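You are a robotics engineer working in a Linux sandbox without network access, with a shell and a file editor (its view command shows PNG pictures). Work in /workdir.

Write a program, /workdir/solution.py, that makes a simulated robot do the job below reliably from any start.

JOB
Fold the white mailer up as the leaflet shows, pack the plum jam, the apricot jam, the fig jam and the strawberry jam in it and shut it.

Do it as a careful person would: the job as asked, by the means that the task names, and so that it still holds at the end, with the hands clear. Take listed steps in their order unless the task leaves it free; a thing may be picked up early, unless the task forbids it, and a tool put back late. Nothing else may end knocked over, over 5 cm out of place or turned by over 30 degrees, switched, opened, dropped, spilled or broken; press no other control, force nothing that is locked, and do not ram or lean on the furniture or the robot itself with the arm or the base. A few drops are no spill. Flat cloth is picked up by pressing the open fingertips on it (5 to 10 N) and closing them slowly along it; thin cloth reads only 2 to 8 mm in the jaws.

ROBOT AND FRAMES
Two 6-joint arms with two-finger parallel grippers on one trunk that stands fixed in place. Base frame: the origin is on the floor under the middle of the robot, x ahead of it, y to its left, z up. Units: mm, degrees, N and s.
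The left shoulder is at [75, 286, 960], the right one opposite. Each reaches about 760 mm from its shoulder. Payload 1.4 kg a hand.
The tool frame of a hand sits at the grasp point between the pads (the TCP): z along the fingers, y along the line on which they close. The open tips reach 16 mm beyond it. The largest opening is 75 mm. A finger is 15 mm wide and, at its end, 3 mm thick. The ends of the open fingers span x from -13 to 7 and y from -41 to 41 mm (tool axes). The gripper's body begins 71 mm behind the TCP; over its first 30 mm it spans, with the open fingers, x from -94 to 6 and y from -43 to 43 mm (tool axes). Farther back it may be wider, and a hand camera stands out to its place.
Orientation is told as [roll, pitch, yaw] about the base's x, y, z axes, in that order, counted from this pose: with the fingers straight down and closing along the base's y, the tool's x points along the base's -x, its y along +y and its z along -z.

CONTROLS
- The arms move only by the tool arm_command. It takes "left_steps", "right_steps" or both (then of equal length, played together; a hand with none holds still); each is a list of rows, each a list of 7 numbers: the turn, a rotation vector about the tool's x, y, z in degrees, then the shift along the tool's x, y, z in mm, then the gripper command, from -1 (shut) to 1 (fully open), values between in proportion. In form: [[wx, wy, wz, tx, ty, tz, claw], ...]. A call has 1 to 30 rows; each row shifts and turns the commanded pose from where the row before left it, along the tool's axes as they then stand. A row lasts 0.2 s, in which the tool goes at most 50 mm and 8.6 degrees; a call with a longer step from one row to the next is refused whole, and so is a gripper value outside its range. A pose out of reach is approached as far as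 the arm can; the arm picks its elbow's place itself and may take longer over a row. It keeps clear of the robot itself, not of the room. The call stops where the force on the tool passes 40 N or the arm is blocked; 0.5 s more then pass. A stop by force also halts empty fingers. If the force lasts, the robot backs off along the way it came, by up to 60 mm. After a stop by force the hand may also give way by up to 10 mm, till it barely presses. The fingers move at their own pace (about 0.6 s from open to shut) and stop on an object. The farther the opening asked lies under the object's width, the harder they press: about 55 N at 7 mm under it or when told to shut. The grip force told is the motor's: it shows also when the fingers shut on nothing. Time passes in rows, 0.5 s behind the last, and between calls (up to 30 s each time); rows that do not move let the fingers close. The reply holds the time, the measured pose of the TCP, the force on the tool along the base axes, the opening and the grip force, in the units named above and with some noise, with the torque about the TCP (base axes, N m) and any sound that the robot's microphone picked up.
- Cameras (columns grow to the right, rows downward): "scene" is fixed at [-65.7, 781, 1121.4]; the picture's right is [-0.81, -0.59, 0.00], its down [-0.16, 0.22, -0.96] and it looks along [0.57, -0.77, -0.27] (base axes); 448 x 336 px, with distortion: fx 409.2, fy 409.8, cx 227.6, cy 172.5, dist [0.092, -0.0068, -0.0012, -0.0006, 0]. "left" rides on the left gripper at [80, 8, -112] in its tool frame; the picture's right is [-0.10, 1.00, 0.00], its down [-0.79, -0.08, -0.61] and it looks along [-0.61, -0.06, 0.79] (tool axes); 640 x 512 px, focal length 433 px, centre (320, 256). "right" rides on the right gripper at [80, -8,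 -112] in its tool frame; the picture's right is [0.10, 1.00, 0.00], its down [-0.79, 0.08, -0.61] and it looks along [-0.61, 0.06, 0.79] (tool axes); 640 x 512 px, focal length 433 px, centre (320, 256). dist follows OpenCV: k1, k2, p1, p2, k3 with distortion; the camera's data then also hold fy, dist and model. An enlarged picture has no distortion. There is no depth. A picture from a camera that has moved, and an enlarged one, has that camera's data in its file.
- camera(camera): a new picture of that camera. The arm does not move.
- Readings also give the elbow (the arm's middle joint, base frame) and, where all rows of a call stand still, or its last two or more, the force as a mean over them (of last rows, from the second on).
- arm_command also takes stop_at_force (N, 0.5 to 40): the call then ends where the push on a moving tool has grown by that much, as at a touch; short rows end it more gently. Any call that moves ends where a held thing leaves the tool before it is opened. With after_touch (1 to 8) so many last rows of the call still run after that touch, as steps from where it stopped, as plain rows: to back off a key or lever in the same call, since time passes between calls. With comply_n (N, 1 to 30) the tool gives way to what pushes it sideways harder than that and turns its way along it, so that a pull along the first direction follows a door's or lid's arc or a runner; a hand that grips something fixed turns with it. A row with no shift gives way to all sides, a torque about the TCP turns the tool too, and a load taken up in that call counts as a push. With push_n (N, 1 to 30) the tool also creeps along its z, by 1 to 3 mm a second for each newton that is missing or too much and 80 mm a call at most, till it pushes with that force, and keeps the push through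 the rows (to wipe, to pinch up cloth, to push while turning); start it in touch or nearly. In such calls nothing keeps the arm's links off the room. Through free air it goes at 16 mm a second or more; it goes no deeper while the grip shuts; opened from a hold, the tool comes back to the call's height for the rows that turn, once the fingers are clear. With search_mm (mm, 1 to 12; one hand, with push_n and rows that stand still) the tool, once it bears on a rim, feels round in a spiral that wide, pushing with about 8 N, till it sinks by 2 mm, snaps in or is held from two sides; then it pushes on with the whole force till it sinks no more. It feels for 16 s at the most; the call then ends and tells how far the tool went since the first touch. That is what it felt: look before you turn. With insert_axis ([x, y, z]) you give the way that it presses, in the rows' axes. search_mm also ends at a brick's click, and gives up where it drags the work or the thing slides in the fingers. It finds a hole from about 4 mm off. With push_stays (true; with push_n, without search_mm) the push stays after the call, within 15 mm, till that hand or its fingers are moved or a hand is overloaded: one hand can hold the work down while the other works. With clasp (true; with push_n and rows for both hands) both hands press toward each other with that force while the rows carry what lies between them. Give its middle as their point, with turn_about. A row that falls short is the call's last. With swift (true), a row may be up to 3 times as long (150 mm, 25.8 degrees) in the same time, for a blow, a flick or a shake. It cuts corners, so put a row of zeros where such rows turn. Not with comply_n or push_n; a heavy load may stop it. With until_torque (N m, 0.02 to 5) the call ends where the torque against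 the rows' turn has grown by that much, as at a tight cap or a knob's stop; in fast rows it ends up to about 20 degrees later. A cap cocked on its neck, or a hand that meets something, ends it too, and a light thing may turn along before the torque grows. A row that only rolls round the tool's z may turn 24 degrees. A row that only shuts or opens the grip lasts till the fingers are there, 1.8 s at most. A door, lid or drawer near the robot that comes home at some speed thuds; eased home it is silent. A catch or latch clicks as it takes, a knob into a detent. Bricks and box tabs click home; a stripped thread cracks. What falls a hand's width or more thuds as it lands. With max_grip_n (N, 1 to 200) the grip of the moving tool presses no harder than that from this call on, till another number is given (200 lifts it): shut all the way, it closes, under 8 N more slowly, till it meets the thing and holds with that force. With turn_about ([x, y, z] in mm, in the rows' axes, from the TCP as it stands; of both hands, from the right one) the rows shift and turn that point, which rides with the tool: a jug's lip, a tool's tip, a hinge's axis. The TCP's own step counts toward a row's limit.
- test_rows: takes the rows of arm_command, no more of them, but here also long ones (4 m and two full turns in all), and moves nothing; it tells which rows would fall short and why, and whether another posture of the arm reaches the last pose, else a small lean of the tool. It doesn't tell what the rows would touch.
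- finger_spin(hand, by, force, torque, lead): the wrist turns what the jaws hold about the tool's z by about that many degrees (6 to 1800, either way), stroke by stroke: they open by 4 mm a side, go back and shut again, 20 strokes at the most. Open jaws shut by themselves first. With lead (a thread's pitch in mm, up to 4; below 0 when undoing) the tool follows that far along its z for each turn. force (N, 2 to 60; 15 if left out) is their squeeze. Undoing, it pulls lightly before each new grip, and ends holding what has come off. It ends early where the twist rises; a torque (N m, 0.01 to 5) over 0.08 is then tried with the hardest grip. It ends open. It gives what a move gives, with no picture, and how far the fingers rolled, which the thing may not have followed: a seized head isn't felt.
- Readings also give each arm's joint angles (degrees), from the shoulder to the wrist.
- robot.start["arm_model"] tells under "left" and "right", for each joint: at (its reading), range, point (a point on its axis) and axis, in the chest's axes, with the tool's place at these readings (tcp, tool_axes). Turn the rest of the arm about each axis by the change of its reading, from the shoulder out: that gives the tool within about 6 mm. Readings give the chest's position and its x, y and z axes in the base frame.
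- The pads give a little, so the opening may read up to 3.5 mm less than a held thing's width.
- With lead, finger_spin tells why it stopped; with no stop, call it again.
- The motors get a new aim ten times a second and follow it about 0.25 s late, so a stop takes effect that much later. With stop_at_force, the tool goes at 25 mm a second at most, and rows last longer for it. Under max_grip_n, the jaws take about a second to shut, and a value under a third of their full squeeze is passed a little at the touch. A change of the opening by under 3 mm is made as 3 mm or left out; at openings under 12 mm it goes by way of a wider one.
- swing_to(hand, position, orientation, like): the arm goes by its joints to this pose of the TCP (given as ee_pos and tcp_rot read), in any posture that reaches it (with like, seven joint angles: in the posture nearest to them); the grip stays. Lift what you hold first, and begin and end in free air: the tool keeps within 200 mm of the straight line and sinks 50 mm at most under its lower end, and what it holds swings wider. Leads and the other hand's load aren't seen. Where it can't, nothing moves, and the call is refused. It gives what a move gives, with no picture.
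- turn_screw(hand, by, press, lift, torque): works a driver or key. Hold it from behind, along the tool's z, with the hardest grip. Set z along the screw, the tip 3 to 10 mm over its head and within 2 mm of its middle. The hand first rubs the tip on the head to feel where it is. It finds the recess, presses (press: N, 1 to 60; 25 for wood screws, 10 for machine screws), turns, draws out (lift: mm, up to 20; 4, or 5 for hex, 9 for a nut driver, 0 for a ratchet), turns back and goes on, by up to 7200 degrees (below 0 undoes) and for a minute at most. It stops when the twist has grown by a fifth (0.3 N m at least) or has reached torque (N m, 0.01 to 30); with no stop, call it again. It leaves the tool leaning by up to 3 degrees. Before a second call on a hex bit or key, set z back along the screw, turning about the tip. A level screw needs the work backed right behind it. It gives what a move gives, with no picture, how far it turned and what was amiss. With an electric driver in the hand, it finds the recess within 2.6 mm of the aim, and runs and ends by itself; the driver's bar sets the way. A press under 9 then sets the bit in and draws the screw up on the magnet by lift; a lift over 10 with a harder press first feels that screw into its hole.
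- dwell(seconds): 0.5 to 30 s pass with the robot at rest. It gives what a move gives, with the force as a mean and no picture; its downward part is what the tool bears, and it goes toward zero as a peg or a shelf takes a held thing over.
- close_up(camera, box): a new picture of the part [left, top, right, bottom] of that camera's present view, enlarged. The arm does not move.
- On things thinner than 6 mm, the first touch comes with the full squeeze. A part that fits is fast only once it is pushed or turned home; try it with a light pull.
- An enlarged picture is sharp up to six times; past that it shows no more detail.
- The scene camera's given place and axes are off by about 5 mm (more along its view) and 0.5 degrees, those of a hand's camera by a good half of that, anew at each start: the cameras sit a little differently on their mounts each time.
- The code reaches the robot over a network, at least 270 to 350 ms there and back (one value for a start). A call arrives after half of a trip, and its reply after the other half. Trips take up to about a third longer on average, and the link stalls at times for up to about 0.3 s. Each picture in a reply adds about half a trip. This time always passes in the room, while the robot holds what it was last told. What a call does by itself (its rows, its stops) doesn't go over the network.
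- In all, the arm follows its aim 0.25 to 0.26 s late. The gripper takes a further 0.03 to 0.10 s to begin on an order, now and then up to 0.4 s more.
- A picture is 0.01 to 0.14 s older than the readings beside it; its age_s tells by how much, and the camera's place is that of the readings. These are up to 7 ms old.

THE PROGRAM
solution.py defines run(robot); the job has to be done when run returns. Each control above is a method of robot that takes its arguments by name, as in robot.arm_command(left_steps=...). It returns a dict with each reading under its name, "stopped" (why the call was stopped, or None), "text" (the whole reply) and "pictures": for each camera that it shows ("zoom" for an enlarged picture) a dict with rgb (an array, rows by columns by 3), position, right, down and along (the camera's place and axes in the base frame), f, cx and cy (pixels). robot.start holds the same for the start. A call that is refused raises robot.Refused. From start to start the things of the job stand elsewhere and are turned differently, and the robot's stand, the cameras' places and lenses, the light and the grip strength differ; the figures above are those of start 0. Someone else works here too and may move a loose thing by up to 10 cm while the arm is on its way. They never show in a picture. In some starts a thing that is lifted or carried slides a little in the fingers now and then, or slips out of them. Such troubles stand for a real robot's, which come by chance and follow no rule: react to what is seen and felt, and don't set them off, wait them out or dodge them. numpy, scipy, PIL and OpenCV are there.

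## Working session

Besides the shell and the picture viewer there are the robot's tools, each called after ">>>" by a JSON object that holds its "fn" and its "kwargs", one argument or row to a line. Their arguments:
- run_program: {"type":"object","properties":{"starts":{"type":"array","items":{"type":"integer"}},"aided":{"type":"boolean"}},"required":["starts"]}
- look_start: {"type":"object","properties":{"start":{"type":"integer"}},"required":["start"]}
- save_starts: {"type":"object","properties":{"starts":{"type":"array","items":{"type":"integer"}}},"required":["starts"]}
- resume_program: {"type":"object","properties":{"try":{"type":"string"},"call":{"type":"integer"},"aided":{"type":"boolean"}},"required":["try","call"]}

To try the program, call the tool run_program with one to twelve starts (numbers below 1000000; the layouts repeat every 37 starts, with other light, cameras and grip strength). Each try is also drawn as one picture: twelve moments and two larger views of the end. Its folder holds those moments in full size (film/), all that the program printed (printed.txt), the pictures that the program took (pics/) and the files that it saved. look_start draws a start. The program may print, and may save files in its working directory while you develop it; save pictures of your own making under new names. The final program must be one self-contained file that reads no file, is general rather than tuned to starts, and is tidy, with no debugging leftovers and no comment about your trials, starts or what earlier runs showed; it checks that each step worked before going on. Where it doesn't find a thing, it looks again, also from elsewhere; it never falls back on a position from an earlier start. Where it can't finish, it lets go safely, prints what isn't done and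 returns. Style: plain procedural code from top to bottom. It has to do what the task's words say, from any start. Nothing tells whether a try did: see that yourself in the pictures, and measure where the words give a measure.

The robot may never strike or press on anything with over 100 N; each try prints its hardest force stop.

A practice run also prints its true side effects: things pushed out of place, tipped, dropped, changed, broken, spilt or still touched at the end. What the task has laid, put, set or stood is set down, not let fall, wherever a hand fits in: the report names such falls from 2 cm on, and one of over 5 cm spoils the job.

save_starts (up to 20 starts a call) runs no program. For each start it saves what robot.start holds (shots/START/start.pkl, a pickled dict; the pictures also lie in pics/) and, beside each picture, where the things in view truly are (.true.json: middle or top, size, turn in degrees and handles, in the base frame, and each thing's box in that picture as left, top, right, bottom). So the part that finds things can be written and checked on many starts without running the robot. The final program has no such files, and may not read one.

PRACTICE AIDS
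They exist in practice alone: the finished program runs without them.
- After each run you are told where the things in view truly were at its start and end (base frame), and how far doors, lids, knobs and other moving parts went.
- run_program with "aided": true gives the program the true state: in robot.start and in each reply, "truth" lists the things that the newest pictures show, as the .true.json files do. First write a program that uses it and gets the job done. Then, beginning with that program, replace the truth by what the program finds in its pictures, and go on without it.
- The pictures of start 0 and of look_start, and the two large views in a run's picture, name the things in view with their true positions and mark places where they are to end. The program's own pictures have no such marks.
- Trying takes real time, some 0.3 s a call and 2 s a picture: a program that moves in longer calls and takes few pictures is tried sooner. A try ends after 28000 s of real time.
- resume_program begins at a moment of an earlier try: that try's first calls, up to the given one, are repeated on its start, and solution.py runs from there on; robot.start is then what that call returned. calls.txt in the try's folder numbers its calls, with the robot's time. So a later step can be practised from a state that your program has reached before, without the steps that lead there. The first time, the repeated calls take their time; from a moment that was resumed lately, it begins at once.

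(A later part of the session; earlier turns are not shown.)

```bash
cd /workdir; cat src/c_est.py src/d_move.py
```

```text
# ---------------------------------------------------------------- what is known, and how well
# One vector S.x with its covariance S.P holds, for each arm, how the true joints differ from their readings and
# how the camera sits; then the mailer's place on the table and the angle of each crease.

OFFSET, FLEX, SLACK, LAG, PLAY, MOUNT = (np.arange(a, b) for a, b in ((0, 6), (6, 10), (10, 12), (12, 18), (18, 24), (24, 30)))
ARM = {'left': np.arange(30), 'right': 30 + np.arange(30)}
BOX = 60 + np.arange(3)
FOLD = {name: 63 + k for k, name in enumerate(CREASES)}
PLAY_SPREAD = 0.22
ARM_SPREAD = np.r_[[1.5, 2, 2, 2, 2, 2], [0.15, 0.3, 0.6, 0.6], [0.4, 0.4], [0.25] + [0.1] * 5, [PLAY_SPREAD] * 6,
                   [2.5, 2, 3, 0.3, 0.3, 0.3]]


def begin_estimate():
    S.x = np.zeros(63 + len(CREASES))
    S.x[BOX] = 420, 200, 0
    S.P = np.diag(np.r_[ARM_SPREAD, ARM_SPREAD, [200, 200, 90], np.zeros(len(CREASES))] ** 2)


def expect(index, value, spread):
    """Replaces what was known about these numbers."""
    S.x[index] = value
    S.P[index, :] = 0
    S.P[:, index] = 0
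    S.P[index, index] = np.square(spread)


def doubt(index, spread):
    S.P[index, index] += np.square(spread)


def folds(x):
    return {name: x[k] for name, k in FOLD.items()}


def fold(name):
    return S.x[FOLD[name]]


def box_frame(x):
    return np.array([*x[BOX[:2]], TABLE]), rot(x[BOX[2]] * UP)


def world(point):
    origin, A = box_frame(S.x)
    return origin + np.asarray(point, float) @ A.T


def joint_error(x, hand, load, way):
    """True minus read joint angles, under these gravity torques and after moving this way."""
    a = x[ARM[hand]]
    return (a[OFFSET] + a[PLAY] + a[LAG] * way + np.r_[0, a[FLEX], 0] * load
            + np.r_[0, 0, 0, a[SLACK], 0] * np.tanh(load / 0.1))


def read_joints(hand):
    roll, pitch, yaw = S.reading[hand + '_tcp_rot']
    R = rot([0, 0, yaw]) @ rot([0, pitch, 0]) @ rot([roll, 0, 0]) @ tool_axes(0)
    return joints_for(hand, np.array(S.reading[hand + '_ee_pos'], float), R)[0]


def true_pose(hand):
    q = read_joints(hand)
    return chain(hand, q + joint_error(S.x, hand, gravity(hand, q), S.way[hand]))[:2]


def gap(hand):
    return S.reading[hand + '_finger_gap']


def update(residuals, prior, free, scale, noise):
    """Moves S.x to where it best explains residuals(x), outliers aside; returns the covariance there."""
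    mean, P = prior
    free = free[np.diag(P)[free] > 1e-8]
    for _ in range(2):
        r = residuals(S.x)
        J = np.zeros((len(r), len(mean)))
        for k in free:
            x = S.x.copy()
            x[k] += 0.01
            J[:, k] = (residuals(x) - r) / 0.01
        weighted = J.T / (noise ** 2 * (1 + (r / scale) ** 2))
        posterior = np.linalg.solve(np.eye(len(mean)) + P @ weighted @ J, P)
        S.x = mean + posterior @ weighted @ (J @ (S.x - mean) - r)
    return (posterior + posterior.T) / 2


# ---------------------------------------------------------------- pictures

FINGER = np.array([(x, y, z) for z, back, thick in ((16, -4, 3), (-11, -23, 7), (-37, -42, 18), (-51, -58, 25), (-62, -75, 25))
                   for x in (back, 6) for y in (0, thick)], float)


def camera_mount(x, hand):
    """The camera's place and its right, down and along axes in the tool's frame."""
    s = SIDE[hand]
    along = np.array([-0.6095, -0.0597 * s, 0.7906])
    right = np.array([-0.0975 * s, 0.9952, 0.0])
    a = x[ARM[hand]][MOUNT]
    return a[:3] + [80, 7.85 * s, -111.45], rot(a[3:]) @ np.column_stack([right, np.cross(along, right), along])


def camera_pose(x, view):
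    p, R = chain(view.hand, view.q + joint_error(x, view.hand, view.load, view.way))[:2]
    place, axes = camera_mount(x, view.hand)
    return p + R @ place, R @ axes


def project(view, camera, points):
    local = (points - camera[0]) @ camera[1]
    return view.centre + view.f * local[..., :2] / np.maximum(local[..., 2:], 1.0)


def rays(view, camera, pixels):
    flat = (pixels - view.centre) / view.f
    return np.concatenate([flat, np.ones_like(flat[..., :1])], axis=-1) @ camera[1].T


def sample(image, pixels):
    """The image's values at these pixels, zero beyond its border."""
    pixels = np.float32(pixels)
    values = cv2.remap(image, pixels.reshape(len(pixels), -1, 2), None, cv2.INTER_LINEAR)
    return values.reshape(pixels.shape[:-1] + image.shape[2:])


def make_view(hand, picture):
    """A hand camera's picture with the arm's state, its log brightness and warmth, and where the gripper is not."""
    q = read_joints(hand)
    logs = np.log(cv2.GaussianBlur(picture['rgb'].astype(np.float32), (0, 0), 0.7) + 12)
    view = SimpleNamespace(hand=hand, q=q, load=gravity(hand, q), way=S.way[hand].copy(), gap=gap(hand), rgb=picture['rgb'],
                           f=picture['f'], centre=np.array([picture['cx'], picture['cy']]) - 0.5,
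                           bright=logs.mean(axis=2), warm=logs[..., 0] - logs[..., 2])
    view.clear = np.ones(view.bright.shape, np.float32)
    view.clear[385:] = 0
    for s in (1, -1):
        finger = project(view, camera_mount(S.x, hand), (FINGER + [0, view.gap / 2, 0]) * [1, s, 1])
        for k in range(0, len(FINGER) - 4, 4):
            cv2.fillConvexPoly(view.clear, cv2.convexHull(np.int32(finger[k:k + 8])), 0)
    view.clear = cv2.erode(view.clear, np.ones((15, 15)), borderValue=0)
    return view


def look(hand):
    return make_view(hand, S.robot.camera(camera=hand)['pictures'][hand])


def fit_fingertips(views):
    """Finds how the camera sits on its gripper from where the open fingertips show in these views."""
    view = views[0]
    grey = np.percentile([v.rgb.mean(axis=2) for v in views], 70, axis=0).astype(np.float32)
    tips = np.array([[5.7, s * (view.gap / 2 + 2), 15.6] for s in (1, -1)])
    seen = []
    for u, v in np.int32(project(view, camera_mount(S.x, view.hand), tips)) - 25:
        patch = cv2.resize(grey[v:v + 60, u:u + 50], None, fx=4, fy=4)
        dark = patch < (np.percentile(patch[-30:], 10) + np.median(patch[:40])) / 2
        labels = cv2.connectedComponents(np.uint8(dark))[1]
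        rows, columns = np.nonzero(labels == np.bincount(labels[-8:][dark[-8:]], minlength=1).argmax())
        seen.append([u + columns[rows < rows.min() + 10].mean() / 4 - 0.4, v + rows.min() / 4 - 0.5])
    S.P = update(lambda x: (project(view, camera_mount(x, view.hand), tips) - seen).ravel(),
                 (S.x, S.P), ARM[view.hand][MOUNT], 25, 1.0)


def panel_poses(x):
    origin, A = box_frame(x)
    frames = panel_frames(folds(x))
    return np.array([A @ frames[name][0] for name in PANELS]), np.array([origin + A @ frames[name][1] for name in PANELS])


def on_panels(poses, panel, points):
    return np.einsum('nij,nj->ni', poses[0][panel], points) + poses[1][panel]


def first_panel(poses, eye, directions):
    """The number of the panel that each ray meets first, or -1."""
    first, nearest = np.full(directions.shape[:-1], -1), np.full(directions.shape[:-1], np.inf)
    for k, (R, t) in enumerate(zip(*poses)):
        start, along = (eye - t) @ R, directions @ R
        depth = -start[2] / np.where(np.abs(along[..., 2]) < 1e-9, 1e-9, along[..., 2])
        cell = np.int32(np.clip((start[:2] + depth[..., None] * along[..., :2] + [130.25, 230.25]) * 2, 0, [859, 919]))
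        hit = (RASTER[cell[..., 1], cell[..., 0]] == k) & (depth > 0) & (depth < nearest)
        first[hit], nearest[hit] = k, depth[hit]
    return first


def cardness(view):
    """For each pixel 1 where it looks like white card, -1 where it is coloured, 0 where it is dark or hidden."""
    top = np.percentile(view.bright[view.clear > 0], 90)
    return np.clip((0.27 - view.warm) / 0.1, -1, 1) * np.clip((view.bright - top + 1.0) / 0.3, 0, 1) * view.clear


def table_grid(middle, half, cell):
    steps = np.arange(-half, half + 1e-6, cell)
    x, y = np.meshgrid(middle[0] + steps, middle[1] + steps)
    return np.dstack([x, y, np.full_like(x, TABLE)])


def search_mailer(views, span, turn):
    """Slides and turns the mailer's shape over the table as the views show it; returns the best pose and its score."""
    cell, half = 4.0, 320.0
    cameras = [camera_pose(S.x, view) for view in views]
    origin = box_frame(S.x)[0]
    grid = table_grid(origin, half + span, cell)
    seen = sum(sample(cardness(view), project(view, camera, grid)) for view, camera in zip(views, cameras))
    shape = np.float32(first_panel(panel_poses(S.x), cameras[0][0], table_grid(origin, half, cell) - cameras[0][0]) >= 0)
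    rim = cv2.dilate(shape, np.ones((11, 11))) - shape
    core = cv2.erode(shape, np.ones((11, 11)))
    template = shape - 0.7 * core - rim
    best = (-np.inf,)
    for angle in np.arange(-turn, turn + 1e-6, 3.0):
        M = cv2.getRotationMatrix2D((half / cell, half / cell), -angle, 1)
        scores = cv2.matchTemplate(np.float32(np.clip(seen, -1, 1)), cv2.warpAffine(template, M, template.shape), cv2.TM_CCORR)
        _, score, _, (column, row) = cv2.minMaxLoc(scores)
        best = max(best, (score / np.abs(template).sum(), column * cell - span, row * cell - span, angle))
    return S.x[BOX] + best[1:], best[0]


def match_edges(view, reach):
    """Finds the mailer's outline against the table within reach pixels of where it should be."""
    camera, poses = camera_pose(S.x, view), panel_poses(S.x)
    panel = EDGES[:, 0].astype(int)
    facing = np.sign(np.sum((camera[0] - poses[1]) * poses[0][:, :, 2], axis=1))
    points = np.c_[EDGES[:, 1:3], facing[panel] * CARD / 2]
    outward = np.c_[EDGES[:, 3:5], np.zeros(len(EDGES))]

    def pixels(local):
        return project(view, camera, on_panels(poses, panel, local))

    at = pixels(points)
    normal = (pixels(points + np.cross(outward, UP)) - at)[:, ::-1] * [1, -1]
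    normal /= np.linalg.norm(normal, axis=1, keepdims=True) + 1e-9
    normal *= np.sign(np.sum(normal * (pixels(points + outward) - at), axis=1, keepdims=True))
    middle = pixels(points * [1, 1, 0])
    inside, outside = (first_panel(poses, camera[0], rays(view, camera, middle + d * normal)) for d in (-4, 4))
    use = (inside == panel) & (outside < 0) & (sample(view.clear, at) > 0.99)
    if use.sum() < 10:
        return None
    panel, points, at, normal = panel[use], points[use], at[use], normal[use]
    steps = np.arange(-reach - 3, reach + 6.01, 0.5)
    line = at[:, None] + steps[:, None] * normal[:, None]
    bright, warm = sample(view.bright, line), sample(view.warm, line)
    white = np.percentile(warm[:, :4], 35)
    card = np.clip(1 - (warm - white - 0.08) / 0.3, 0, 1)
    drop = (card[:, :-4] - card[:, 4:])[:, :-6] * (bright[:, :-10] > np.median(bright[:, :4]) - 0.7)
    k, rows = np.clip(drop.argmax(axis=1), 1, drop.shape[1] - 2), np.arange(len(drop))
    before, peak, after = drop[rows, k - 1], drop[rows, k], drop[rows, k + 1]
    offset = steps[k + 2] + 0.25 * np.clip((before - after) / np.minimum(before - 2 * peak + after, -1e-6), -2, 2)
    found = (peak > 0.2) & (warm[rows, k + 10] > white + 0.2) & (bright[rows, k + 10] > bright[rows, k] - 1.6)
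    return SimpleNamespace(panel=panel[found], points=points[found], normal=normal[found], tried=panel,
                           target=(at + offset[:, None] * normal)[found])


def edge_residuals(x, view, edges):
    at = project(view, camera_pose(x, view), on_panels(panel_poses(x), edges.panel, edges.points))
    return np.sum((at - edges.target) * edges.normal, axis=1)


def fit_view(view, reaches=(14, 7, 4), guess=None):
    """Refines the estimate by one view, starting from a guess at the mailer's pose if one is given.

    Returns the share of the outline in view that fits; a view that fits badly changes nothing.
    """
    prior = (S.x, S.P)
    free = np.r_[ARM[view.hand], BOX, list(FOLD.values())]
    if guess is not None:
        corners = np.array([[u, v, 0.0] for u in (-80, 120) for v in (-120, 120)])

        def corner_pixels(x):
            origin, A = box_frame(x)
            return project(view, camera_pose(x, view), origin + corners @ A.T).ravel()

        S.x = S.x.copy()
        S.x[BOX] = guess
        target = corner_pixels(S.x)
        update(lambda x: corner_pixels(x) - target, prior, free, 1e3, 2.0)
    for reach in reaches:
        edges = match_edges(view, reach)
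        if edges is None or len(edges.panel) < 15:
            S.x = prior[0]
            return 0.0
        P = update(lambda x: edge_residuals(x, view, edges), prior, free, max(reach / 3, 1.2), max(reach / 2, 2.5))
    share = np.sum(np.abs(edge_residuals(S.x, view, edges)) < 2) / len(edges.tried)
    S.x, S.P = (S.x, P) if share > 0.25 else prior
    return share


# ---------------------------------------------------------------- moving

def aim(pose, grip=None, force=(0, 0, 0), off=0.0, shut=False):
    """A way point: the true pose, the opening, and the force to give there at a fingertip off the middle.

    With shut the jaws are told to close all the way, and the opening is the one that they should stop at.
    """
    return SimpleNamespace(p=np.asarray(pose[0], float), R=pose[1], grip=grip, force=np.asarray(force, float), off=off, shut=shut)


def take_reading(reply):
    S.reading = reply
    for hand in SIDE:
        q = read_joints(hand)
        kept = np.ones(len(S.x))
        kept[ARM[hand][PLAY]] = np.exp(-np.abs(q - S.joints[hand]) / 30)
        S.x = S.x * kept
        S.P = S.P * np.outer(kept, kept) + np.diag((1 - kept ** 2) * PLAY_SPREAD ** 2)
        S.way[hand] = np.clip(S.way[hand] + (q - S.joints[hand]) / 0.4, -1, 1)
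        S.joints[hand] = q


def forget_aim(hand):
    S.command[hand] = chain(hand, read_joints(hand))[:2]
    S.aim[hand] = aim(true_pose(hand), S.aim[hand].grip if hand in S.aim else gap(hand))


def rows_through(hand, points):
    """Rows for arm_command, with the arm's errors and its give under each point's force allowed for."""
    rows, way, last = [], S.way[hand], joints_for(hand, S.aim[hand].p, S.aim[hand].R)[0]
    for point in points:
        q = joints_for(hand, point.p, point.R)[0]
        way, last = np.clip(way + (q - last) / 0.4, -1, 1), q
        give = np.degrees(torques(*chain(hand, q)[2:], point.p + point.R @ [0, point.off, TIP], point.force) / JOINT_STIFFNESS)
        p, R = chain(hand, q - joint_error(S.x, hand, gravity(hand, q), way) + give)[:2]
        p0, R0 = S.command[hand]
        turn, shift = rot_vector(R0.T @ R), p - p0
        count = int(max(np.linalg.norm(turn) / 8.5, np.linalg.norm(shift) / 49)) + 1
        for k in range(count):
            step = (R0 @ rot(turn * k / count)).T @ shift / count
            rows.append([*map(float, turn / count), *map(float, step), -1.0 if point.shut else float(min(point.grip / 37.5 - 1, 1))])
        S.command[hand], S.aim[hand] = (p, R), point
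    return rows


def between(hand, points, step):
    """The way points with straight steps of at most this length filled in."""
    last, out = S.aim[hand], []
    for point in points:
        grip = last.grip if point.grip is None else point.grip
        turn = rot_vector(last.R.T @ point.R)
        count = int(max(np.linalg.norm(point.p - last.p) / step, np.linalg.norm(turn) / min(7, step / 2),
                        np.linalg.norm(point.force - last.force) / 3)) + 1
        for share in np.arange(1, count + 1) / count:
            out.append(aim((last.p + (point.p - last.p) * share, last.R @ rot(turn * share)), last.grip + (grip - last.grip) * share,
                           last.force + (point.force - last.force) * share, last.off + (point.off - last.off) * share, point.shut))
        last = out[-1]
    return out


def move(step=30.0, rest=1, options=None, carrying=False, **ways):
    """Takes one hand or both through their way points; tells whether the move ran to its end.

    Card that comes out of the jaws is no reason to stop unless something is being carried.
    """
    filled = {hand: between(hand, points, step) for hand, points in ways.items()}
    for hand, points in filled.items():
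        if min(margin(hand, point.p, point.R) for point in points) < -1:
            raise Unfinished(f'the {hand} arm cannot reach where it has to go')
    count = max(map(len, filled.values())) + rest
    filled = {hand: points + points[-1:] * (count - len(points)) for hand, points in filled.items()}
    done = 0
    while done < count:
        rows = {hand + '_steps': rows_through(hand, points[done:done + 26]) for hand, points in filled.items()}
        length = max(map(len, rows.values()))
        for own in rows.values():
            own += [[0.0] * 6 + own[-1][6:]] * (length - len(own))
        reply = S.robot.arm_command(**rows, **(options or {}))
        take_reading(reply)
        if not reply['stopped'] and 'out of reach' not in reply['text']:
            done += 26
            continue
        for hand in ways:
            forget_aim(hand)
        row = re.search(r'stopped in row (\d+).*left the tool', reply['text'])
        if carrying or not row:
            return False
        done += max(int(row[1]) - 1, 1)
    return True


def swing(hand, pose, grip=None, floor=TABLE + 150):
    """Way points that turn the joints evenly to a pose, with the TCP kept over a height between the ends."""
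    start, end = joints_for(hand, S.aim[hand].p, S.aim[hand].R)[0], joints_for(hand, *pose)[0]
    count = int(np.abs(end - start).max() / 5) + 1
    points = [aim(chain(hand, start + (end - start) * k / count)[:2], grip) for k in range(1, count + 1)]
    return points


def view_pose(target, distance, R):
    """The pose with these axes from which the camera sees the target just beyond the fingertips."""
    return target - R @ (np.array([80, 0, -111]) + distance * np.array([-0.44, 0, 0.9])), R


def begin(robot):
    S.robot, S.reading = robot, robot.start
    begin_estimate()
    S.joints = {hand: read_joints(hand) for hand in SIDE}
    S.way = {hand: np.zeros(6) for hand in SIDE}
    S.command, S.aim = {}, {}
    for hand in SIDE:
        forget_aim(hand)


def at(point, axes, grip=0.0, finger=0, force=(0, 0, 0), shut=False):
    """A way point told in the mailer's frame: where the fingertips are, or the inner edge of one of them."""
    A = box_frame(S.x)[1]
    R = A @ axes
    off = finger * (grip / 2 + 0.7)
    return aim((world(point) - R @ [0, off, TIP], R), grip, A @ np.asarray(force, float), off, shut)


def shifted(point, shift, grip=None):
    return aim((point.p + shift, point.R), point.grip if grip is None else grip)


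def on(panel, angles, point, axes, grip=0.0, finger=0, force=(0, 0, 0), shut=False):
    """A way point that rides with a panel when the creases stand at these angles; told as for the flat blank."""
    R, t = panel_frames({**folds(S.x), **angles})[panel]
    return at(t + R @ np.asarray(point, float), R @ axes, grip, finger, force, shut)


def go(hand, point):
    """Goes through free air to a way point, turning the joints evenly."""
    move(**{hand: swing(hand, (point.p, point.R), point.grip)})
```

```bash
cd /workdir; cat src/e_find.py dev/h.py dev/s.py dev/e8.py; cat dev/mk.sh dev/last.sh
```

```text
# ---------------------------------------------------------------- finding the blank, and the arms' errors with it

def park(hand):
    s = SIDE[hand]
    move(**{hand: swing(hand, (np.array([290, 480 * s, 970]), tool_axes(20 * s)), 75)})


def outward(hand, point):
    """The azimuth from the arm's foot to a point."""
    return np.degrees(np.arctan2(point[1] - 300 * SIDE[hand], point[0] - 60))


def calibrate(hand):
    """Looks at the flat blank in several postures."""
    middle = world([20, 0, 0])
    middle[0] = np.clip(middle[0], 380, 450)
    views = []
    if hand == 'left':
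        plans = [(0, 0, 0, 300), (80, 0, 15, 240), (60, 90, 25, 240), (0, -90, 25, 240), (-80, 0, 10, 260),
                 (-70, -90, 20, 220), (0, 90, 25, 220), (0, 180, 10, 240), (0, 0, 25, 240)]
    else:
        middle[1] = min(middle[1] - 50, 200)
        plans = [(0, 0, 20, 300), (-90, 0, 30, 240), (-90, 0, 42, 220), (-50, 20, 35, 240), (50, -20, 35, 240), (90, 0, 38, 240)]
    azimuth = outward(hand, middle)
    for yaw, toward, lean, distance in plans:
        for nearer in range(0, 200, 20):
            pose = view_pose(middle - nearer * heading(azimuth), distance, tool_axes(azimuth + yaw, azimuth + toward, lean))
            if margin(hand, *pose) > 4:
                move(rest=2, **{hand: swing(hand, pose, 75)})
                views.append(look(hand))
                if len(views) == 1:
                    fit_view(views[0], (20, 10, 6, 4), search_mailer(views, 60, 9)[0])
                else:
                    fit_view(views[-1], (24, 14, 7, 4))
                break
    fit_fingertips(views)


# ---- dev harness
import pickle, time
np.set_printoptions(precision=1,suppress=True,linewidth=220)
LOG=open('log.txt','w')
D=SimpleNamespace(n=0,T={},views=0,ref=None,verbose=True)
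def say(*a): print(*a,file=LOG,flush=True)
SHORT={'front wall':'front','back wall':'back','lid':'lid','tuck flap':'tuck'}
for _n,_s in (('left',1),('right',-1)):
    for _a,_b in (('outer wall','outer'),('wall top','top'),('inner wall','inner'),('front ear','front ear'),('back ear','back ear'),('lid wing','wing')): SHORT[f'{_n} {_a}']=(_b,_s)
def nm(k): return k if isinstance(k,str) else ''.join(w[0] for w in k[0].split())+'.LR'[k[1]]
def tfolds(): return {SHORT[n[13:]]:t['now'] for n,t in D.T.items() if 'now' in t and n[13:] in SHORT}
def tbox():
    m=D.T.get('white mailer')
    return None if m is None else np.array([*m['centre'][:2],m['yaw']+90])
def tstate():
    m=D.T.get('white mailer')
    if m is None: return ''
    return ' '.join(f'{nm(k)}={v:.0f}'+('' if 'white mailer '+[a for a,b in SHORT.items() if b==k][0] in D.fresh else '?') for k,v in tfolds().items() if abs(v)>1.5)+f" B{tbox()}"+(f" tilt{m['tilt']} z{m['centre'][2]}" if m['tilt'] else '')
def local(p):
    o,A=box_frame(S.x); return (p-o)@A
class Spy:
    def __init__(s,r): s.r=r; s.start=r.start; s.eat(r.start)
    def eat(s,r):
        if 'truth' in r: D.fresh={t['name'] for t in r['truth']}
        for t in r.get('truth',[]): D.T[t['name']]=t
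    def __getattr__(s,k):
        def f(**a):
            r=getattr(s.r,k)(**a); D.n+=1; s.eat(r)
            for l in r['text'].split('\n'):
                if k=='arm_command' and l.strip() and not l.startswith(('left_','right_','chest','clock')) and 'joints allow' not in l and 'stops so far' not in l: say('   !!',D.n,l[:90],*([r['left_contact_force'],r['right_contact_force']] if 'limit' in l else []))
            return r
        return f
def st(tag='',*hands):
    o=[]
    for h in hands:
        p,R=true_pose(h); a=S.aim[h]; A=box_frame(S.x)[1]
        o+=[h[0],local(p+TIP*R[:,2]),'e',(p+TIP*R[:,2]-a.p-TIP*a.R[:,2])@A,'F',np.array(S.reading[h+'_contact_force'])@A,'g',gap(h),round(S.reading[h+'_finger_force'])]
    say(D.n,tag,*o,tstate())
def snap(size=110,at=(0,0,50)):
    p=S.robot.start['pictures']['scene'] if 'scene' in S.robot.start.get('pictures',{}) else D.scene
    D.scene={k:v for k,v in p.items() if k!='rgb'}
    d=world(at)-p['position']; u=p['cx']+p['f']*(d@p['right'])/(d@p['along']); v=p['cy']+p['f']*(d@p['down'])/(d@p['along'])
    h=size*p['f']/(d@p['along'])
    S.robot.close_up(camera='scene',box=[int(max(0,u-h*4/3)),int(max(0,v-h)),int(min(448,u+h*4/3)),int(min(336,v+h))])
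def checkpoint(name):
    pickle.dump(({k:v for k,v in vars(S).items() if k!='robot'},vars(D)),open(f'cp_{name}.pkl','wb')); say('== checkpoint',name,'call',D.n)
def resume(robot,tr,name):
    a,b=pickle.load(open(f'/workdir/runs/{tr}/cp_{name}.pkl','rb'))
    vars(S).update(a); vars(D).update(b); S.robot=Spy(robot)
    for a in S.aim.values(): a.off=getattr(a,'off',0.); a.shut=getattr(a,'shut',False)
def sync():
    """box pose and folds from the truth, relative to the moment of the first call"""
    if D.ref is None: D.ref=S.x[BOX]-tbox()
    expect(BOX,tbox()+D.ref,[1,1,.5])
    for k,v in tfolds().items(): expect(FOLD[k],v,1)
_look=look
def look(hand):
    v=_look(hand); D.views+=1
    pickle.dump((dict(vars(v),bright=None,warm=None,clear=None),S.x,S.P,tbox(),tfolds(),D.T),open(f'v{D.n:03d}.pkl','wb'))
    return v
_fit_view=fit_view
def fit_view(view,*a,**k):
    p0=true_pose(view.hand)[0]; b0=S.x[BOX].copy(); l0=local(p0)
    r=_fit_view(view,*a,**k)
    if D.verbose: say(D.n,'fit',view.hand[0],round(r,2),'hand in box moved',local(true_pose(view.hand)[0])-l0,'box',S.x[BOX],'true',tbox())
    return r
from scipy.spatial import cKDTree
def _boxpts(lo,hi,d=9):
    g=np.stack(np.meshgrid(*[np.linspace(a,b,int((b-a)/d)+2) for a,b in zip(lo,hi)],indexing='ij'),-1).reshape(-1,3)
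    return g[np.any((g==lo)|(g==hi),1)]
def _tube(a,b,r,d=12):
    a,b=np.array(a,float),np.array(b,float); L=np.linalg.norm(b-a); e=(b-a)/L; n=np.cross(e,[.3,.5,.8]); n/=np.linalg.norm(n); m=np.cross(e,n)
    return np.array([a+e*t+r*(n*np.cos(f)+m*np.sin(f)) for t in np.linspace(0,L,int(L/d)+2) for f in np.arange(0,6.28,d/r)])
_zs=np.arange(16,-67,-4.)
_back=np.interp(_zs,[-66,-51,-37,-11,16],[-85,-58,-42,-23,-4]); _th=np.interp(_zs,[-66,-51,-37,-11,16],[24,23.5,17,6.3,2.5])
FPTS=np.array([(x,y,z) for z,b,t in zip(_zs,_back,_th) for x in np.linspace(b,6,int((6-b)/7)+2) for y in (0,t)])
BPTS=np.vstack([_boxpts([-94,-43,-95],[6,43,-66]),_boxpts([-70,-60,-92],[-15,60,-72]),_tube([-44,0,-95],[-44,0,-200],30)])
def hand_points(h,p,R,g):
    s=SIDE[h]; q=joints_for(h,p,R)[0]; P=chain(h,q)[2]
    f=np.vstack([(FPTS+[0,g/2,0])*[1,k,1] for k in (1,-1)])
    cam=np.vstack([_boxpts([64,8*s-14,-128],[96,8*s+14,-96]),_tube([-15,0,-140],[70,8*s,-120],7)])
    return dict(finger=p+f@R.T,body=p+BPTS@R.T,cam=p+cam@R.T,arm=np.vstack([_tube(P[4],P[3],36,20),_tube(P[3],P[2],32,20)]))
def card_gap(pts,skip=()):
    best=(99,None); poses=panel_poses(S.x)
    for k,(name,R,t) in enumerate(zip(PANELS,*poses)):
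        if name in skip: continue
        l=(pts-t)@R; c=np.int32(np.clip((l[:,:2]+[130.25,230.25])*2,0,[859,919]))
        m=RASTER[c[:,1],c[:,0]]==k
        if m.any(): best=min(best,(np.abs(l[m,2]).min()-1.4,nm(name)),key=lambda a:a[0])
    return best
def clearances(aims):
    H={h:hand_points(h,a.p,a.R,a.grip) for h,a in aims.items()}; out={}
    A={h:np.vstack(list(v.values())) for h,v in H.items()}
    out['hands']=cKDTree(A['left']).query(A['right'],distance_upper_bound=99)[0].min()
    for h,v in H.items():
        for part in ('body','cam','arm'):
            d,n=card_gap(v[part]); out[f'{h[0]} {part}-{n}']=d
            out[f'{h[0]} {part}-table']=v[part][:,2].min()-TABLE
        P=np.vstack([v['finger'],v['body'],v['cam']])
        out[f'{h[0]} stand']=np.maximum(P[:,0]-130,P[:,2]-900).min()
    return out
_move=move
def move(step=30.0,rest=1,options=None,carrying=False,**ways):
    F={h:between(h,w,step) for h,w in ways.items()}; n=max(map(len,F.values())); worst={}
    for i in range(n):
        for k,v in clearances({h:F[h][min(i,len(F[h])-1)] if h in F else S.aim[h] for h in SIDE}).items(): worst[k]=min(worst.get(k,99),v)
    bad={k:round(float(v)) for k,v in worst.items() if v<(12 if k=='hands' else 5)}
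    if bad: say('   near',D.n+1,bad)
    for h,w in F.items():
        a=min(w,key=lambda a:margin(h,a.p,a.R))
        if margin(h,a.p,a.R)<3: say('   margin',h,a.p,joints_for(h,a.p,a.R))
    if worst['hands']<4: raise RuntimeError('hands')
    return _move(step,rest,options,carrying,**ways)
def best_holder(h,spots,path,z=2,grip=0,n=5,cap=30):
    """holder postures (mailer frame) ranked by clearance from the worker's path"""
    o='left' if h=='right' else 'right'
    W=cKDTree(np.vstack([np.vstack(list(hand_points(o,a.p,a.R,a.grip).values())) for a in path]))
    out=[]
    for sp in spots:
      az=outward(h,world([*sp,0]))-S.x[BOX[2]]
      for dy in range(-120,121,15):
        for dt in range(-60,61,15):
          for lean in (0,10,20,30,40,50):
            yaw,tw=round((az+dy)/5)*5,round((az+dt)/5)*5
            a=at([*sp[:2],sp[2] if len(sp)>2 else z],tool_axes(yaw,tw,lean),grip); m=margin(h,a.p,a.R)
            if m<12 or (lean==0 and dt): continue
            v=hand_points(h,a.p,a.R,grip); rest=np.vstack([v['body'],v['cam']])
            d=W.query(np.vstack(list(v.values()))[::2],distance_upper_bound=99)[0].min()
            c=min(rest[:,2].min()-TABLE-15,card_gap(rest)[0],np.maximum(rest[:,0]-130,rest[:,2]-900).min())
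            out.append((min(d,c,cap)-lean/10-abs(dt)/30,sp,yaw,tw,lean,round(d),round(c),round(m)))
    for r in sorted(out,reverse=True)[:n]: say('holder',r[1:])

def dry(**k):
    for n in FOLD:
        if nm(n) in k: S.x[FOLD[n]]=k[nm(n)]
def sin(a): return np.sin(np.radians(a))
def cos(a): return np.cos(np.radians(a))
def go_on(ok):
    if not ok: raise Unfinished('stopped')
def easiest(hand, options, path):
    """Of (cost, option) pairs the one whose way points the arm reaches best."""
    def score(pair):
        return min(min(margin(hand, p.p, p.R) for p in path(pair[1])), 14) - pair[0]
    return max(options, key=score)[1]
def rise(hand, height=90):
    a=S.aim[hand]
    move(**{hand:[aim((a.p+[0,0,max(0,TABLE+height-a.p[2])],a.R),a.grip)]})
FLAPS={('wing',1):((186,76.7),90,51.8),('wing',-1):((186,-76.7),-90,51.8),'tuck':((231,0),0,56),'front':((-57.5,35),180,62.5),
       ('inner',1):((0,151.3),90,64.7),('inner',-1):((0,-151.3),-90,64.7)}
def jaws(name,tilt,hand='left'):
    crease,out,depth=FLAPS[name]; w=heading(out)
    def point(option,inside,t,grip,z=0,press=0,shut=False,share=1):
        flip,slant=option; c=np.array([*crease,CARD+z+4*abs(sin(slant))])
        if name=='tuck': c[1]=-30*flip
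        a=at(c-inside*w,rot(t*heading(out-90))@rot(slant*w)@tool_axes(out+90*flip),grip,flip,[0,0,-press],shut); a.off*=share
        return a
    option=easiest(hand,[(abs(sl)/6,(f,sl)) for f in (1,-1) for sl in range(-35,36,5)],lambda o:[point(o,8,-2,75),point(o,8,-2,75,60),point(o,8,tilt,50),point(o,27,tilt,16)])
    say(nm(name),'option',option)
    return lambda *a,**k: point(option,*a,**k)
def lift_flat(name,tilt,hand='left'):
    R=FLAPS[name][2]; J=jaws(name,tilt)
    for n,(bias,press) in enumerate(((-2,18),(-3.5,18),(-1,18),(-5,20),(-2,24),(-3,14))):
        def P(g,z=0,f=0,shut=False,share=.4): return J(g/2-R/2+2.5,bias,g,z-1.4,f,shut,share)
        if n==0: go(hand,P(75,70))
        go_on(move(12,**{hand:[P(75,15),P(75,-2),P(75,0,press),P(75,0,press),P(R+4,0,press)]})); st('down',hand)
        go_on(move(12,4,dict(max_grip_n=9),**{hand:[P(R+4,0,press,True,.7)]})); g=gap(hand); s=g/2-R/2+2.5
        Q=lambda a,f=press: J(s,bias+a,np.hypot(g-R+1+(R-1)*cos(a),(R-1)*sin(a)),0,f,True)
        go_on(move(10,**{hand:[Q(a) for a in (0,.7,1.5,2.5,4,6,9,13)]})); say('  try',bias,press,g,gap(hand)); st('13',hand)
        ok=gap(hand)>g-7 and gap(hand)>R-7 and S.reading[hand+'_finger_force']>3; a=13
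        if ok:
            g=gap(hand)
            go_on(move(10,2,dict(max_grip_n=12),**{hand:[Q(a,20) for a in np.linspace(16,tilt-bias,8)]})); st('top',hand); a=tilt-bias
            ok=gap(hand)>Q(a).grip-8
        go_on(move(10,1,dict(max_grip_n=200),**{hand:[J(s,bias+a,min(gap(hand)+12,75),2),J(s,bias+a,75,8),J(s-4,a/2,75,30),J(s-4,0,75,50)]})); sync(); st('off')
        if ok: return
    raise Unfinished('no lift')
def fold_over(name,tilt,hand='left',press=26):
    R=FLAPS[name][2]; J=jaws(name,tilt); a0=fold(name)
    s=69-R*cos(a0); h=R*sin(a0)
    go(hand,J(s,-1,75,h+25))
    go_on(move(12,**{hand:[J(s,-1,75,15),J(s,-1,75,-2),J(s,1,75,0,18),J(s,1,69,0,18)]})); st('down',hand)
    go_on(move(12,3,dict(max_grip_n=10),**{hand:[J(s,1,69,0,18,True)]})); st('shut',hand)
    s1=gap(hand)-R*cos(a0); path=[]
    for a in np.arange(a0+2,170,4):
        d=np.array([s1+R*cos(a),R*sin(a)]); g=np.sqrt(d@d-h*h); t=np.degrees(np.arctan2(d[1],d[0])-np.arctan2(h,g))
        if t>tilt: break
        path.append(J(s,t,g,0,20,True))
    go_on(move(10,1,**{hand:path})); st(f'tilted {a:.0f} {g:.0f}',hand)
    g=gap(hand)
    go_on(move(10,1,dict(max_grip_n=200),**{hand:[J(s,tilt,g-3,0,press)]})); st('press',hand)
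    go_on(move(10,2,**{hand:[J(s,tilt,g,0,press) for g in np.arange(g-6,7,-3.2)]})); st('closed',hand)
    go_on(move(10,1,**{hand:[J(s,tilt,30,0,10),J(s,tilt-15,60,0,4),J(s,20,75,4),J(s,0,75,70)]})); sync(); st('off')

def drag(name,target,hand='left'):
    """by a standing flap"""
    crease,out,R=FLAPS[name]; w=heading(out)
    start=S.x[BOX].copy(); delta=np.array(target)-start; delta[2]=wrapped(delta[2])
    def path(option,z=0,grip=2,shut=True):
        pts=[]
        for share in np.linspace(0,1,int(abs(delta[2])/8)+2):
            S.x[BOX]=start+delta*share
            pts.append(at([*crease,22+z],rot(option[1]*w)@tool_axes(out+90*option[0]),grip,shut=shut))
        S.x[BOX]=start
        return pts
    option=easiest(hand,[(abs(sl)/6,(f,sl)) for f in (1,-1) for sl in range(-35,36,5)],lambda o:path(o)+path(o,70)); say('drag',option)
    go(hand,path(option,70,50,False)[0])
    go_on(move(15,**{hand:[path(option,0,50,False)[0]]}))
    go_on(move(15,5,dict(max_grip_n=30),**{hand:[path(option)[0]]})); st('grip',hand)
    go_on(move(12,2,**{hand:path(option,2)})); st('dragged',hand)
    move(15,1,dict(max_grip_n=200),**{hand:[path(option,0,2,False)[-1],path(option,0,40,False)[-1],path(option,0,40,False)[-1],path(option,70,50,False)[-1]]}); S.x[BOX]=start+delta; sync(); st('off')

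def press_over(name,peak,hand='left',press=24):
    R=FLAPS[name][2]; J=jaws(name,35); a0=fold(name); s=min(R+6,68-R*cos(a0))
    go(hand,J(s,0,75,R+25))
    go_on(move(12,**{hand:[J(s,0,75,15),J(s,0,75,-2),J(s,3,75,0,16)]})); st(f'down {s:.0f}',hand)
    path=[J(s,12,s+8,0,18),J(s,25,s+2,0,20)]
    for a in np.linspace(125,peak,9):
        r=np.interp(a,[125,170],[0.6*s,R-11]); d=np.array([s+r*cos(a)+2*sin(a),r*sin(a)-2*cos(a)-1.4])
        path.append(J(s,np.degrees(np.arctan2(d[1],d[0])),np.hypot(*d)-1,0,press,False,0 if a>140 else 1))
    go_on(move(10,**{hand:path[:5]})); st('half',hand)
    go_on(move(10,4,**{hand:path[5:]})); st('peak',hand)
    go_on(move(14,**{hand:[J(s,30,35,0,14),J(s,25,s,0,6),J(s,8,75,2),J(s-5,0,75,R+25)]})); sync(); st('off')
def hold(hand,spot,azimuths,leans,press=20,grip=0,side=(0,0)):
    P=np.array([*spot,CARD])
    point=lambda o,z=0,F=(0,0,0): at(P+[0,0,z],tool_axes(o[0],o[0],o[1]),grip,0,F)
    o=easiest(hand,[(i+j,(a,l)) for i,a in enumerate(azimuths) for j,l in enumerate(leans)],lambda o:[point(o),point(o,90)]); say('holder',o)
    go(hand,shifted(point(o,110),box_frame(S.x)[1]@[0,60*SIDE[hand],0]))
    go_on(move(15,**{hand:[point(o,90),point(o,12),point(o,-2),point(o,0,[*side,-press])]})); st('hold',hand)
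    D.hold=(hand,P,tool_axes(o[0],o[0],o[1]),grip,press)
def bear(side):
    hand,P,ax,grip,press=D.hold
    return at(P,ax,grip,0,[*side,-press])
def unhold():
    hand,P,ax,grip,press=D.hold
    move(15,**{hand:[at(P+[0,0,4],ax,grip),at(P+[0,0,90],ax,grip),at(P+[0,170*SIDE[hand],140],ax,grip)]})
def back_wall():
    W=('wing',1)
    def G(sl,b,e,w=55,r=28,g=2,shut=True,F=(0,0)): return on(W,{'back':b,'lid':e-b,W:w},[182,76.7+r,0],rot([0,0,sl])@tool_axes(0,-90,90),g,shut=shut,force=[F[0],0,F[1]])
    w0=fold(W)
    sl=easiest('left',[(abs(sl-10)/6,sl) for sl in range(-10,41,5)],lambda sl:[G(sl,0,0,w0,80),G(sl,0,0,w0),G(sl,0,0),G(sl,60,48),G(sl,165,50),G(sl,82,22,w0,80)]); say('slant',sl)
    go('left',G(sl,0,0,w0,100,40,False))
    hold('right',(-50,-5),(75,65,55),(38,42,46),24,70)
    go_on(move(15,left=[G(sl,0,0,w0,28,40,False)]))
    go_on(move(10,3,left=[G(sl,0,0,w0)])); st('grip','left')
    for P in ([(0,0,0,0),(10,10,0,1),(20,20,0,1),(30,28,-1,1),(45,40,-3,1),(60,48,-5,0)],[(75,50,-7,-2),(90,50,-8,-4),(105,50,-8,-7),(120,50,-7,-9)],[(135,50,-5,-12),(150,48,-3,-14),(165,45,-1,-18)]):
        go_on(move(12,left=[G(sl,b,e,F=F) for b,e,*F in P],right=[bear((-P[-1][2],0))])); st(P[-1],'left')
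    S.robot.dwell(seconds=10); st('held','left')
    move(12,left=[G(sl,b,e) for b,e in [(150,45),(135,40),(120,35),(100,28)]]+[G(sl,82,20,w0)],right=[bear((0,0))])
    move(12,2,left=[G(sl,82,20,w0,28,40,False),G(sl,82,20,w0,28,40,False),G(sl,82,20,w0,95,40,False)]); dry(back=82,lid=-62,beL=-37,beR=-37); sync(); st('off','left')
    unhold()
def front_wall():
    def arc(a,f=0,r=50,t=25,o=3.4):
        c,s=cos(a),sin(a)
        return at([-57.5-r*c-o*s,42,1.4+r*s-o*c],rot([-22,0,0])@tool_axes(-90,0,t),0,0,(f*s,0,f*c))
    go('left',shifted(arc(8,r=80),[0,0,50]))
    hold('right',(26,-55),(90,80,70),(38,42,46),22,26,(-3,0))
    go_on(move(10,left=[arc(7,r=78),arc(8,r=56)])); st('under','left')
    for A in ((12,20,30,45),(60,75,90,105,120),(135,150,160)):
        go_on(move(8,left=[arc(a,4+max(0,a-90)/6,r=max(50,58-a/4)) for a in A])); st(A[-1],'left')
    move(10,left=[arc(a) for a in (150,135,120,105,90,75)]+[shifted(arc(70),[0,0,60])]); unhold(); dry(front=86,feL=-30,feR=-30); sync(); st('off')
def ear(hand,k):
    s=SIDE[hand]; wall='back' if k>0 else 'front'; name=(wall+' ear',int(s)); ax=tool_axes(90*s,-90*s,42); finger=int(k*s)
    lean=90-fold(wall); u0=57.5+36*np.tan(np.radians(lean)); a0=fold(name)
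    def A(du,dv,g,z=36,F=(0,0)): return at([k*(u0+du),s*(84.8+dv),z],ax,g,finger,[k*F[0],s*F[1],0])
    back=max(52*sin(-a0),0)+14
    go(hand,A(back,75,20,110))
    go_on(move(15,**{hand:[A(back,75,20),A(back,32,20)]})); st('behind',hand)
    arc=lambda a,r,g,f: A(-r*sin(a)+3*cos(a),r*cos(a)+2*sin(a),g,36,(-f*cos(a),-f*sin(a)))
    go_on(move(10,**{hand:[A(5,32,30,36,(-3,0))]+[arc(a,33,g,3+a/40) for a,g in ((15,36),(30,42),(45,48),(60,52),(75,54),(90,54))]})); st(90,hand)
    go_on(move(8,**{hand:[arc(a,33,g,3+a/30) for a,g in ((105,53),(120,50),(133,44))]})); st(133,hand)
    go_on(move(6,3,**{hand:[A(-20,-22,27,36,(0,-5)),A(-14,-22,17,36,(0,-3)),A(-9,-22,10,36,(0,-2))]})); st('pinch',hand)
    move(10,**{hand:[A(-22,-22,36),arc(120,33,50,0),arc(90,33,54,0),arc(65,36,54,0),A(-30,60,54,60),A(-30,70,54,110)]}); dry(**{nm(name):88}); sync(); st('off')
def ears(hand):
    s=SIDE[hand]; other='right' if s>0 else 'left'
    move(**{hand:[shifted(S.aim[hand],[0,0,max(0,TABLE+130-S.aim[hand].p[2])])]}); go(hand,at([-40,170*s,130],tool_axes(90*s,-90*s,42),20))
    hold(other,(0,-60 if s>0 else 20),[90*s-d for d in (0,10,20,30)],(38,42,46) if s>0 else (34,),22,60)
    ear(hand,-1); ear(hand,1); unhold()
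def run(robot):
    resume(robot,'033_start35','w'); sync()
    try:
        drag(('wing',1),(365,200,25))
        for s in (1,-1): press_over(('wing',s),168); dry(**{nm(('wing',s)):92})
        drag(('wing',1),(365,200,50)); checkpoint('w')
        lift_flat('tuck',54); dry(tuck=25); fold_over('tuck',54); dry(tuck=78); press_over('tuck',180); dry(tuck=96); press_over('tuck',180); checkpoint('t')
        drag(('wing',1),(390,200,5))
        lift_flat(('inner',1),54); lift_flat(('inner',-1),54); dry(iL=13,iR=13,tL=10,tR=10); snap(200,(60,0,30)); checkpoint('s')
        back_wall(); snap(200); checkpoint('back')
        lift_flat('front',38); dry(front=14); front_wall(); snap(200); checkpoint('front')
        ears('left'); snap(150); ears('right'); snap(150); checkpoint('ears')
    except Unfinished as e: say('UNFINISHED',e)
#!/bin/bash
cd /workdir; cat src/[a-y]_*.py dev/h.py "$@" > solution.py; python3 -m py_compile solution.py
#!/bin/bash
# last.sh [cols w pattern]
cd /workdir; R=$(ls -dt runs/* | head -1); echo $R; cat $R/log.txt; tail -5 $R/printed.txt; F=$(ls $R/pics/*${3:-zoom}*.png 2>/dev/null| grep -v /000_); [ -n "$F" ] && python3 dev/mont.py ${1:-4} ${2:-400} $F
```

View /workdir/start0/pics/000_scene.png

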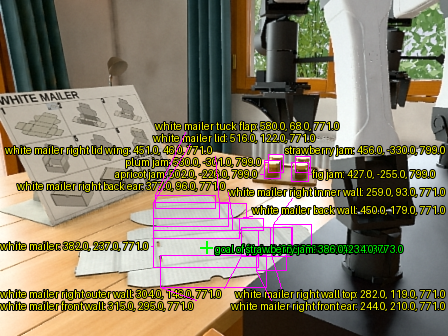

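```bash
cd /workdir; ls runs pics | head -100; cat dev/dry.py dev/off.py dev/e7.py; cat shots/35/pics/*scene*.true.json | head -c 5000
```

```text
pics:
lay.png
m.png
scenes.png
z.png

runs:
002_start1
003_start1
005_start1
006_start1
007_start1
008_start1
009_start1
010_start1
011_start1
012_start35
013_start23
013_start35
014_start35
015_start35
016_start35
017_start35
018_start35
019_start35
020_start35
021_start35
022_start35
023_start35
024_start35
025_start35
026_start35
027_start35
028_start35
029_start35
030_start35
031_start35
032_start35
033_start35
034_start35
"""dry run of a script against a fake robot that goes where it is told"""
import sys,os,numpy as np
src=open('/workdir/solution.py').read(); os.chdir('/tmp'); exec(src)
LOG=sys.stdout
class Fake:
    start={}
    def reply(s):
        r=dict(S.reading,stopped=None,text='')
        r.pop('truth',None)
        for h in SIDE:
            a=S.aim[h]; q=joints_for(h,a.p,a.R)[0]; p,R=chain(h,q-joint_error(S.x,h,gravity(h,q),S.way[h]))[:2]
            from scipy.spatial.transform import Rotation as Ro
            r[h+'_ee_pos']=p; r[h+'_tcp_rot']=Ro.from_matrix(R@tool_axes(0)).as_euler('xyz',degrees=True); r[h+'_finger_gap']=a.grip; r[h+'_finger_force']=8; r[h+'_ft_torque']=[0,0,0]
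        return r
    def arm_command(s,**k): return s.reply()
    dwell=arm_command
def look(h): return None
def fit_view(*a,**k): return 1
def snap(*a,**k): pass
def st(*a): pass
def checkpoint(n): print('==',n)
def sync(): pass
D.dry=True
import json
DRY=json.loads(os.environ.get('DRY','{}'))
run(Fake())
print('dry ok')
import os,sys,glob,numpy as np
os.chdir('/tmp')
for f in sorted(glob.glob('/workdir/src/[a-y]_*.py'))+['/workdir/dev/h.py']: exec(open(f).read())
LOG=sys.stdout
begin_estimate()
def put(x,y,a,**k): S.x[BOX]=x,y,a
def low(h,a):
    v=hand_points(h,a.p,a.R,a.grip); return min(v[k][:,2].min() for k in ('body','cam','arm'))-TABLE
def run(robot):
    begin(Spy(robot))
    v=make_view('left',robot.start['pictures']['left'])
    fit_view(v,(20,10,6,4),search_mailer([v],240,180)[0])
    park('right'); calibrate('left'); park('left'); calibrate('right')
    for h in SIDE: say(h,np.round(S.x[ARM[h]],2).tolist())
    snap(200); checkpoint('cal')
{"time_s": 0.0, "things": [{"name": "white mailer", "centre": [388.0, 149.0, 771.0], "size": [176.0, 115.0, 3.0], "yaw": -86.0, "tilt": 0, "foot_top_z": [770.0, 773.0], "box": [189, 219, 284, 269]}, {"name": "plum jam", "centre": [497.0, -108.0, 799.0], "size": [45.0, 44.0, 46.0], "yaw": -120.0, "tilt": 0, "foot_top_z": [776.0, 822.0], "box": [236, 171, 254, 192]}, {"name": "white mailer inside", "top": [392.0, 149.0, 773.0], "size": [132.0, 88.0], "yaw": -86.0}, {"name": "apricot jam", "centre": [443.0, -167.0, 799.0], "size": [45.0, 44.0, 46.0], "yaw": -144.0, "tilt": 0, "foot_top_z": [776.0, 822.0], "box": [264, 168, 283, 190]}, {"name": "fig jam", "centre": [502.0, -221.0, 799.0], "size": [45.0, 44.0, 46.0], "yaw": -120.0, "tilt": 0, "foot_top_z": [776.0, 822.0], "box": [252, 161, 268, 182]}, {"name": "strawberry jam",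 "centre": [556.0, -162.0, 799.0], "size": [45.0, 44.0, 46.0], "yaw": -144.0, "tilt": 0, "foot_top_z": [776.0, 822.0], "box": [224, 163, 241, 184]}, {"name": "white mailer front wall", "centre": [300.0, 142.0, 771.0], "moves": "turns", "axis": [-0.07, 1.0, 0.0], "pivot": [331.0, 144.0, 771.0], "now": 0.0, "shut_open": [90.0, 0.0], "box": [255, 228, 316, 276]}, {"name": "white mailer right front ear", "centre": [309.0, 32.0, 771.0], "handles": [[314.0, 12.0, 771.0]], "moves": "turns", "axis": [-1.0, -0.07, 0.0], "pivot": [305.0, 57.0, 771.0], "now": -0.0, "shut_open": [90.0, 0.0], "box": [285, 219, 316, 233]}, {"name": "white mailer right inner wall", "centre": [402.0, -40.0, 771.0], "handles": [[404.0, -63.0, 771.0]], "moves": "turns", "axis": [-1.0, -0.07, 0.0], "pivot": [400.0, -9.0, 771.0], "now": 0.0, "shut_open": [90.0, 0.0], "box": [242, 200, 296, 216]}, {"name": "white mailer right wall top", "centre": [400.0, -6.0, 771.0], "moves": "turns", "axis": [-1.0, -0.07, 0.0], "pivot": [399.0, -2.0, 771.0], "now": 0.0, "shut_open": [90.0, 0.0], "box": [241, 209, 291, 216]}, {"name": "white mailer right outer wall", "centre": [397.0, 29.0, 771.0], "moves": "turns", "axis": [-1.0, -0.07, 0.0], "pivot": [395.0, 61.0, 771.0], "now": -0.0, "shut_open": [90.0, 0.0], "box": [229, 209, 292, 227]}, {"name": "jam tray", "centre": [499.0, -164.0, 776.0], "size": [180.0, 180.0, 12.0], "yaw": -132.0, "tilt": 0, "foot_top_z": [770.0, 782.0], "box": [210, 176, 300, 201]}, {"name": "white mailer left front ear", "centre": [293.0, 252.0, 771.0], "handles": [[295.0, 273.0, 771.0]], "moves": "turns", "axis": [1.0, 0.07, 0.0], "pivot": [293.0, 227.0, 771.0], "now": -0.0, "shut_open": [90.0, 0.0], "box": [245, 268, 292, 292]}, {"name": "white mailer left outer wall", "centre": [379.0, 268.0,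 771.0], "moves": "turns", "axis": [1.0, 0.07, 0.0], "pivot": [382.0, 237.0, 771.0], "now": -0.0, "shut_open": [90.0, 0.0], "box": [168, 255, 254, 290]}, {"name": "white mailer back wall", "centre": [477.0, 155.0, 771.0], "moves": "turns", "axis": [0.07, -1.0, 0.0], "pivot": [446.0, 153.0, 771.0], "now": -0.0, "shut_open": [90.0, 0.0], "box": [158, 215, 228, 256]}, {"name": "white mailer right back ear", "centre": [484.0, 45.0, 771.0], "handles": [[481.0, 25.0, 771.0]], "moves": "turns", "axis": [-1.0, -0.07, 0.0], "pivot": [484.0, 71.0, 771.0], "now": 0.0, "shut_open": [90.0, 0.0], "box": [203, 208, 236, 219]}]}
```

```bash
cd /workdir; dev/mk.sh dev/s.py dev/e8.py; python3 dev/dry.py | tail -40
```

```text
  try -2 18 68.7 68.5810741478157
iR option (1, 0)
  try -2 18 68.7 68.5810741478157
== s
slant 15
holder (75, 38)
== back
front option (-1, 25)
  try -2 18 66.5 66.38137984286648
   near 150 {'l stand': -16}
holder (90, 38)
   near 153 {'r body-wR': -1, 'r cam-iR': -1}
   near 154 {'r body-wR': -1, 'r cam-iR': 1}
   margin left [244.3 234.9 791. ] (array([ 26.2, -19.7, 175.5,  -8.5,  85.9, -52.6]), np.float64(433.68797551884273))
   near 155 {'r body-wR': -1, 'r cam-iR': 1}
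   near 156 {'r body-wR': -1, 'r cam-iR': 1}
   near 157 {'r body-wR': -1, 'r cam-iR': 1}
   near 158 {'r body-wR': -1, 'r cam-iR': 1}
   near 159 {'r body-wR': -1, 'r cam-iR': 1}
== front
holder (90.0, 38)
   near 165 {'r cam-iR': -1}
   near 166 {'r cam-iR': -1}
   near 167 {'r cam-iR': -1}
   near 168 {'r cam-iR': -1}
   near 169 {'r cam-iR': -1}
   near 170 {'r cam-iR': -1}
   near 171 {'r cam-iR': -1}
   near 172 {'r cam-iR': -1}
   margin left [493.2 380.2 891.9] (array([-28. ,  61. ,  50.2,  88.3,  52. ,  60.3]), np.float64(25.799621822490167))
   near 173 {'r cam-iR': -1}
   margin left [493.2 380.2 877.1] (array([-28. ,  61.8,  52. ,  85.6,  52. ,  60.3]), np.float64(28.475821994033595))
   near 174 {'r cam-iR': -1}
   near 175 {'r cam-iR': -1}
   near 176 {'r cam-iR': -1}
   near 177 {'r cam-iR': -1}
   near 178 {'r cam-iR': -1}
   margin right [365.9  16.5 911.9] (array([ 28.5,  22.3, 112. ,  25.8,  52.2, 120.4]), np.float64(178.40538558469262))
UNFINISHED the right arm cannot reach where it has to go
dry ok
```

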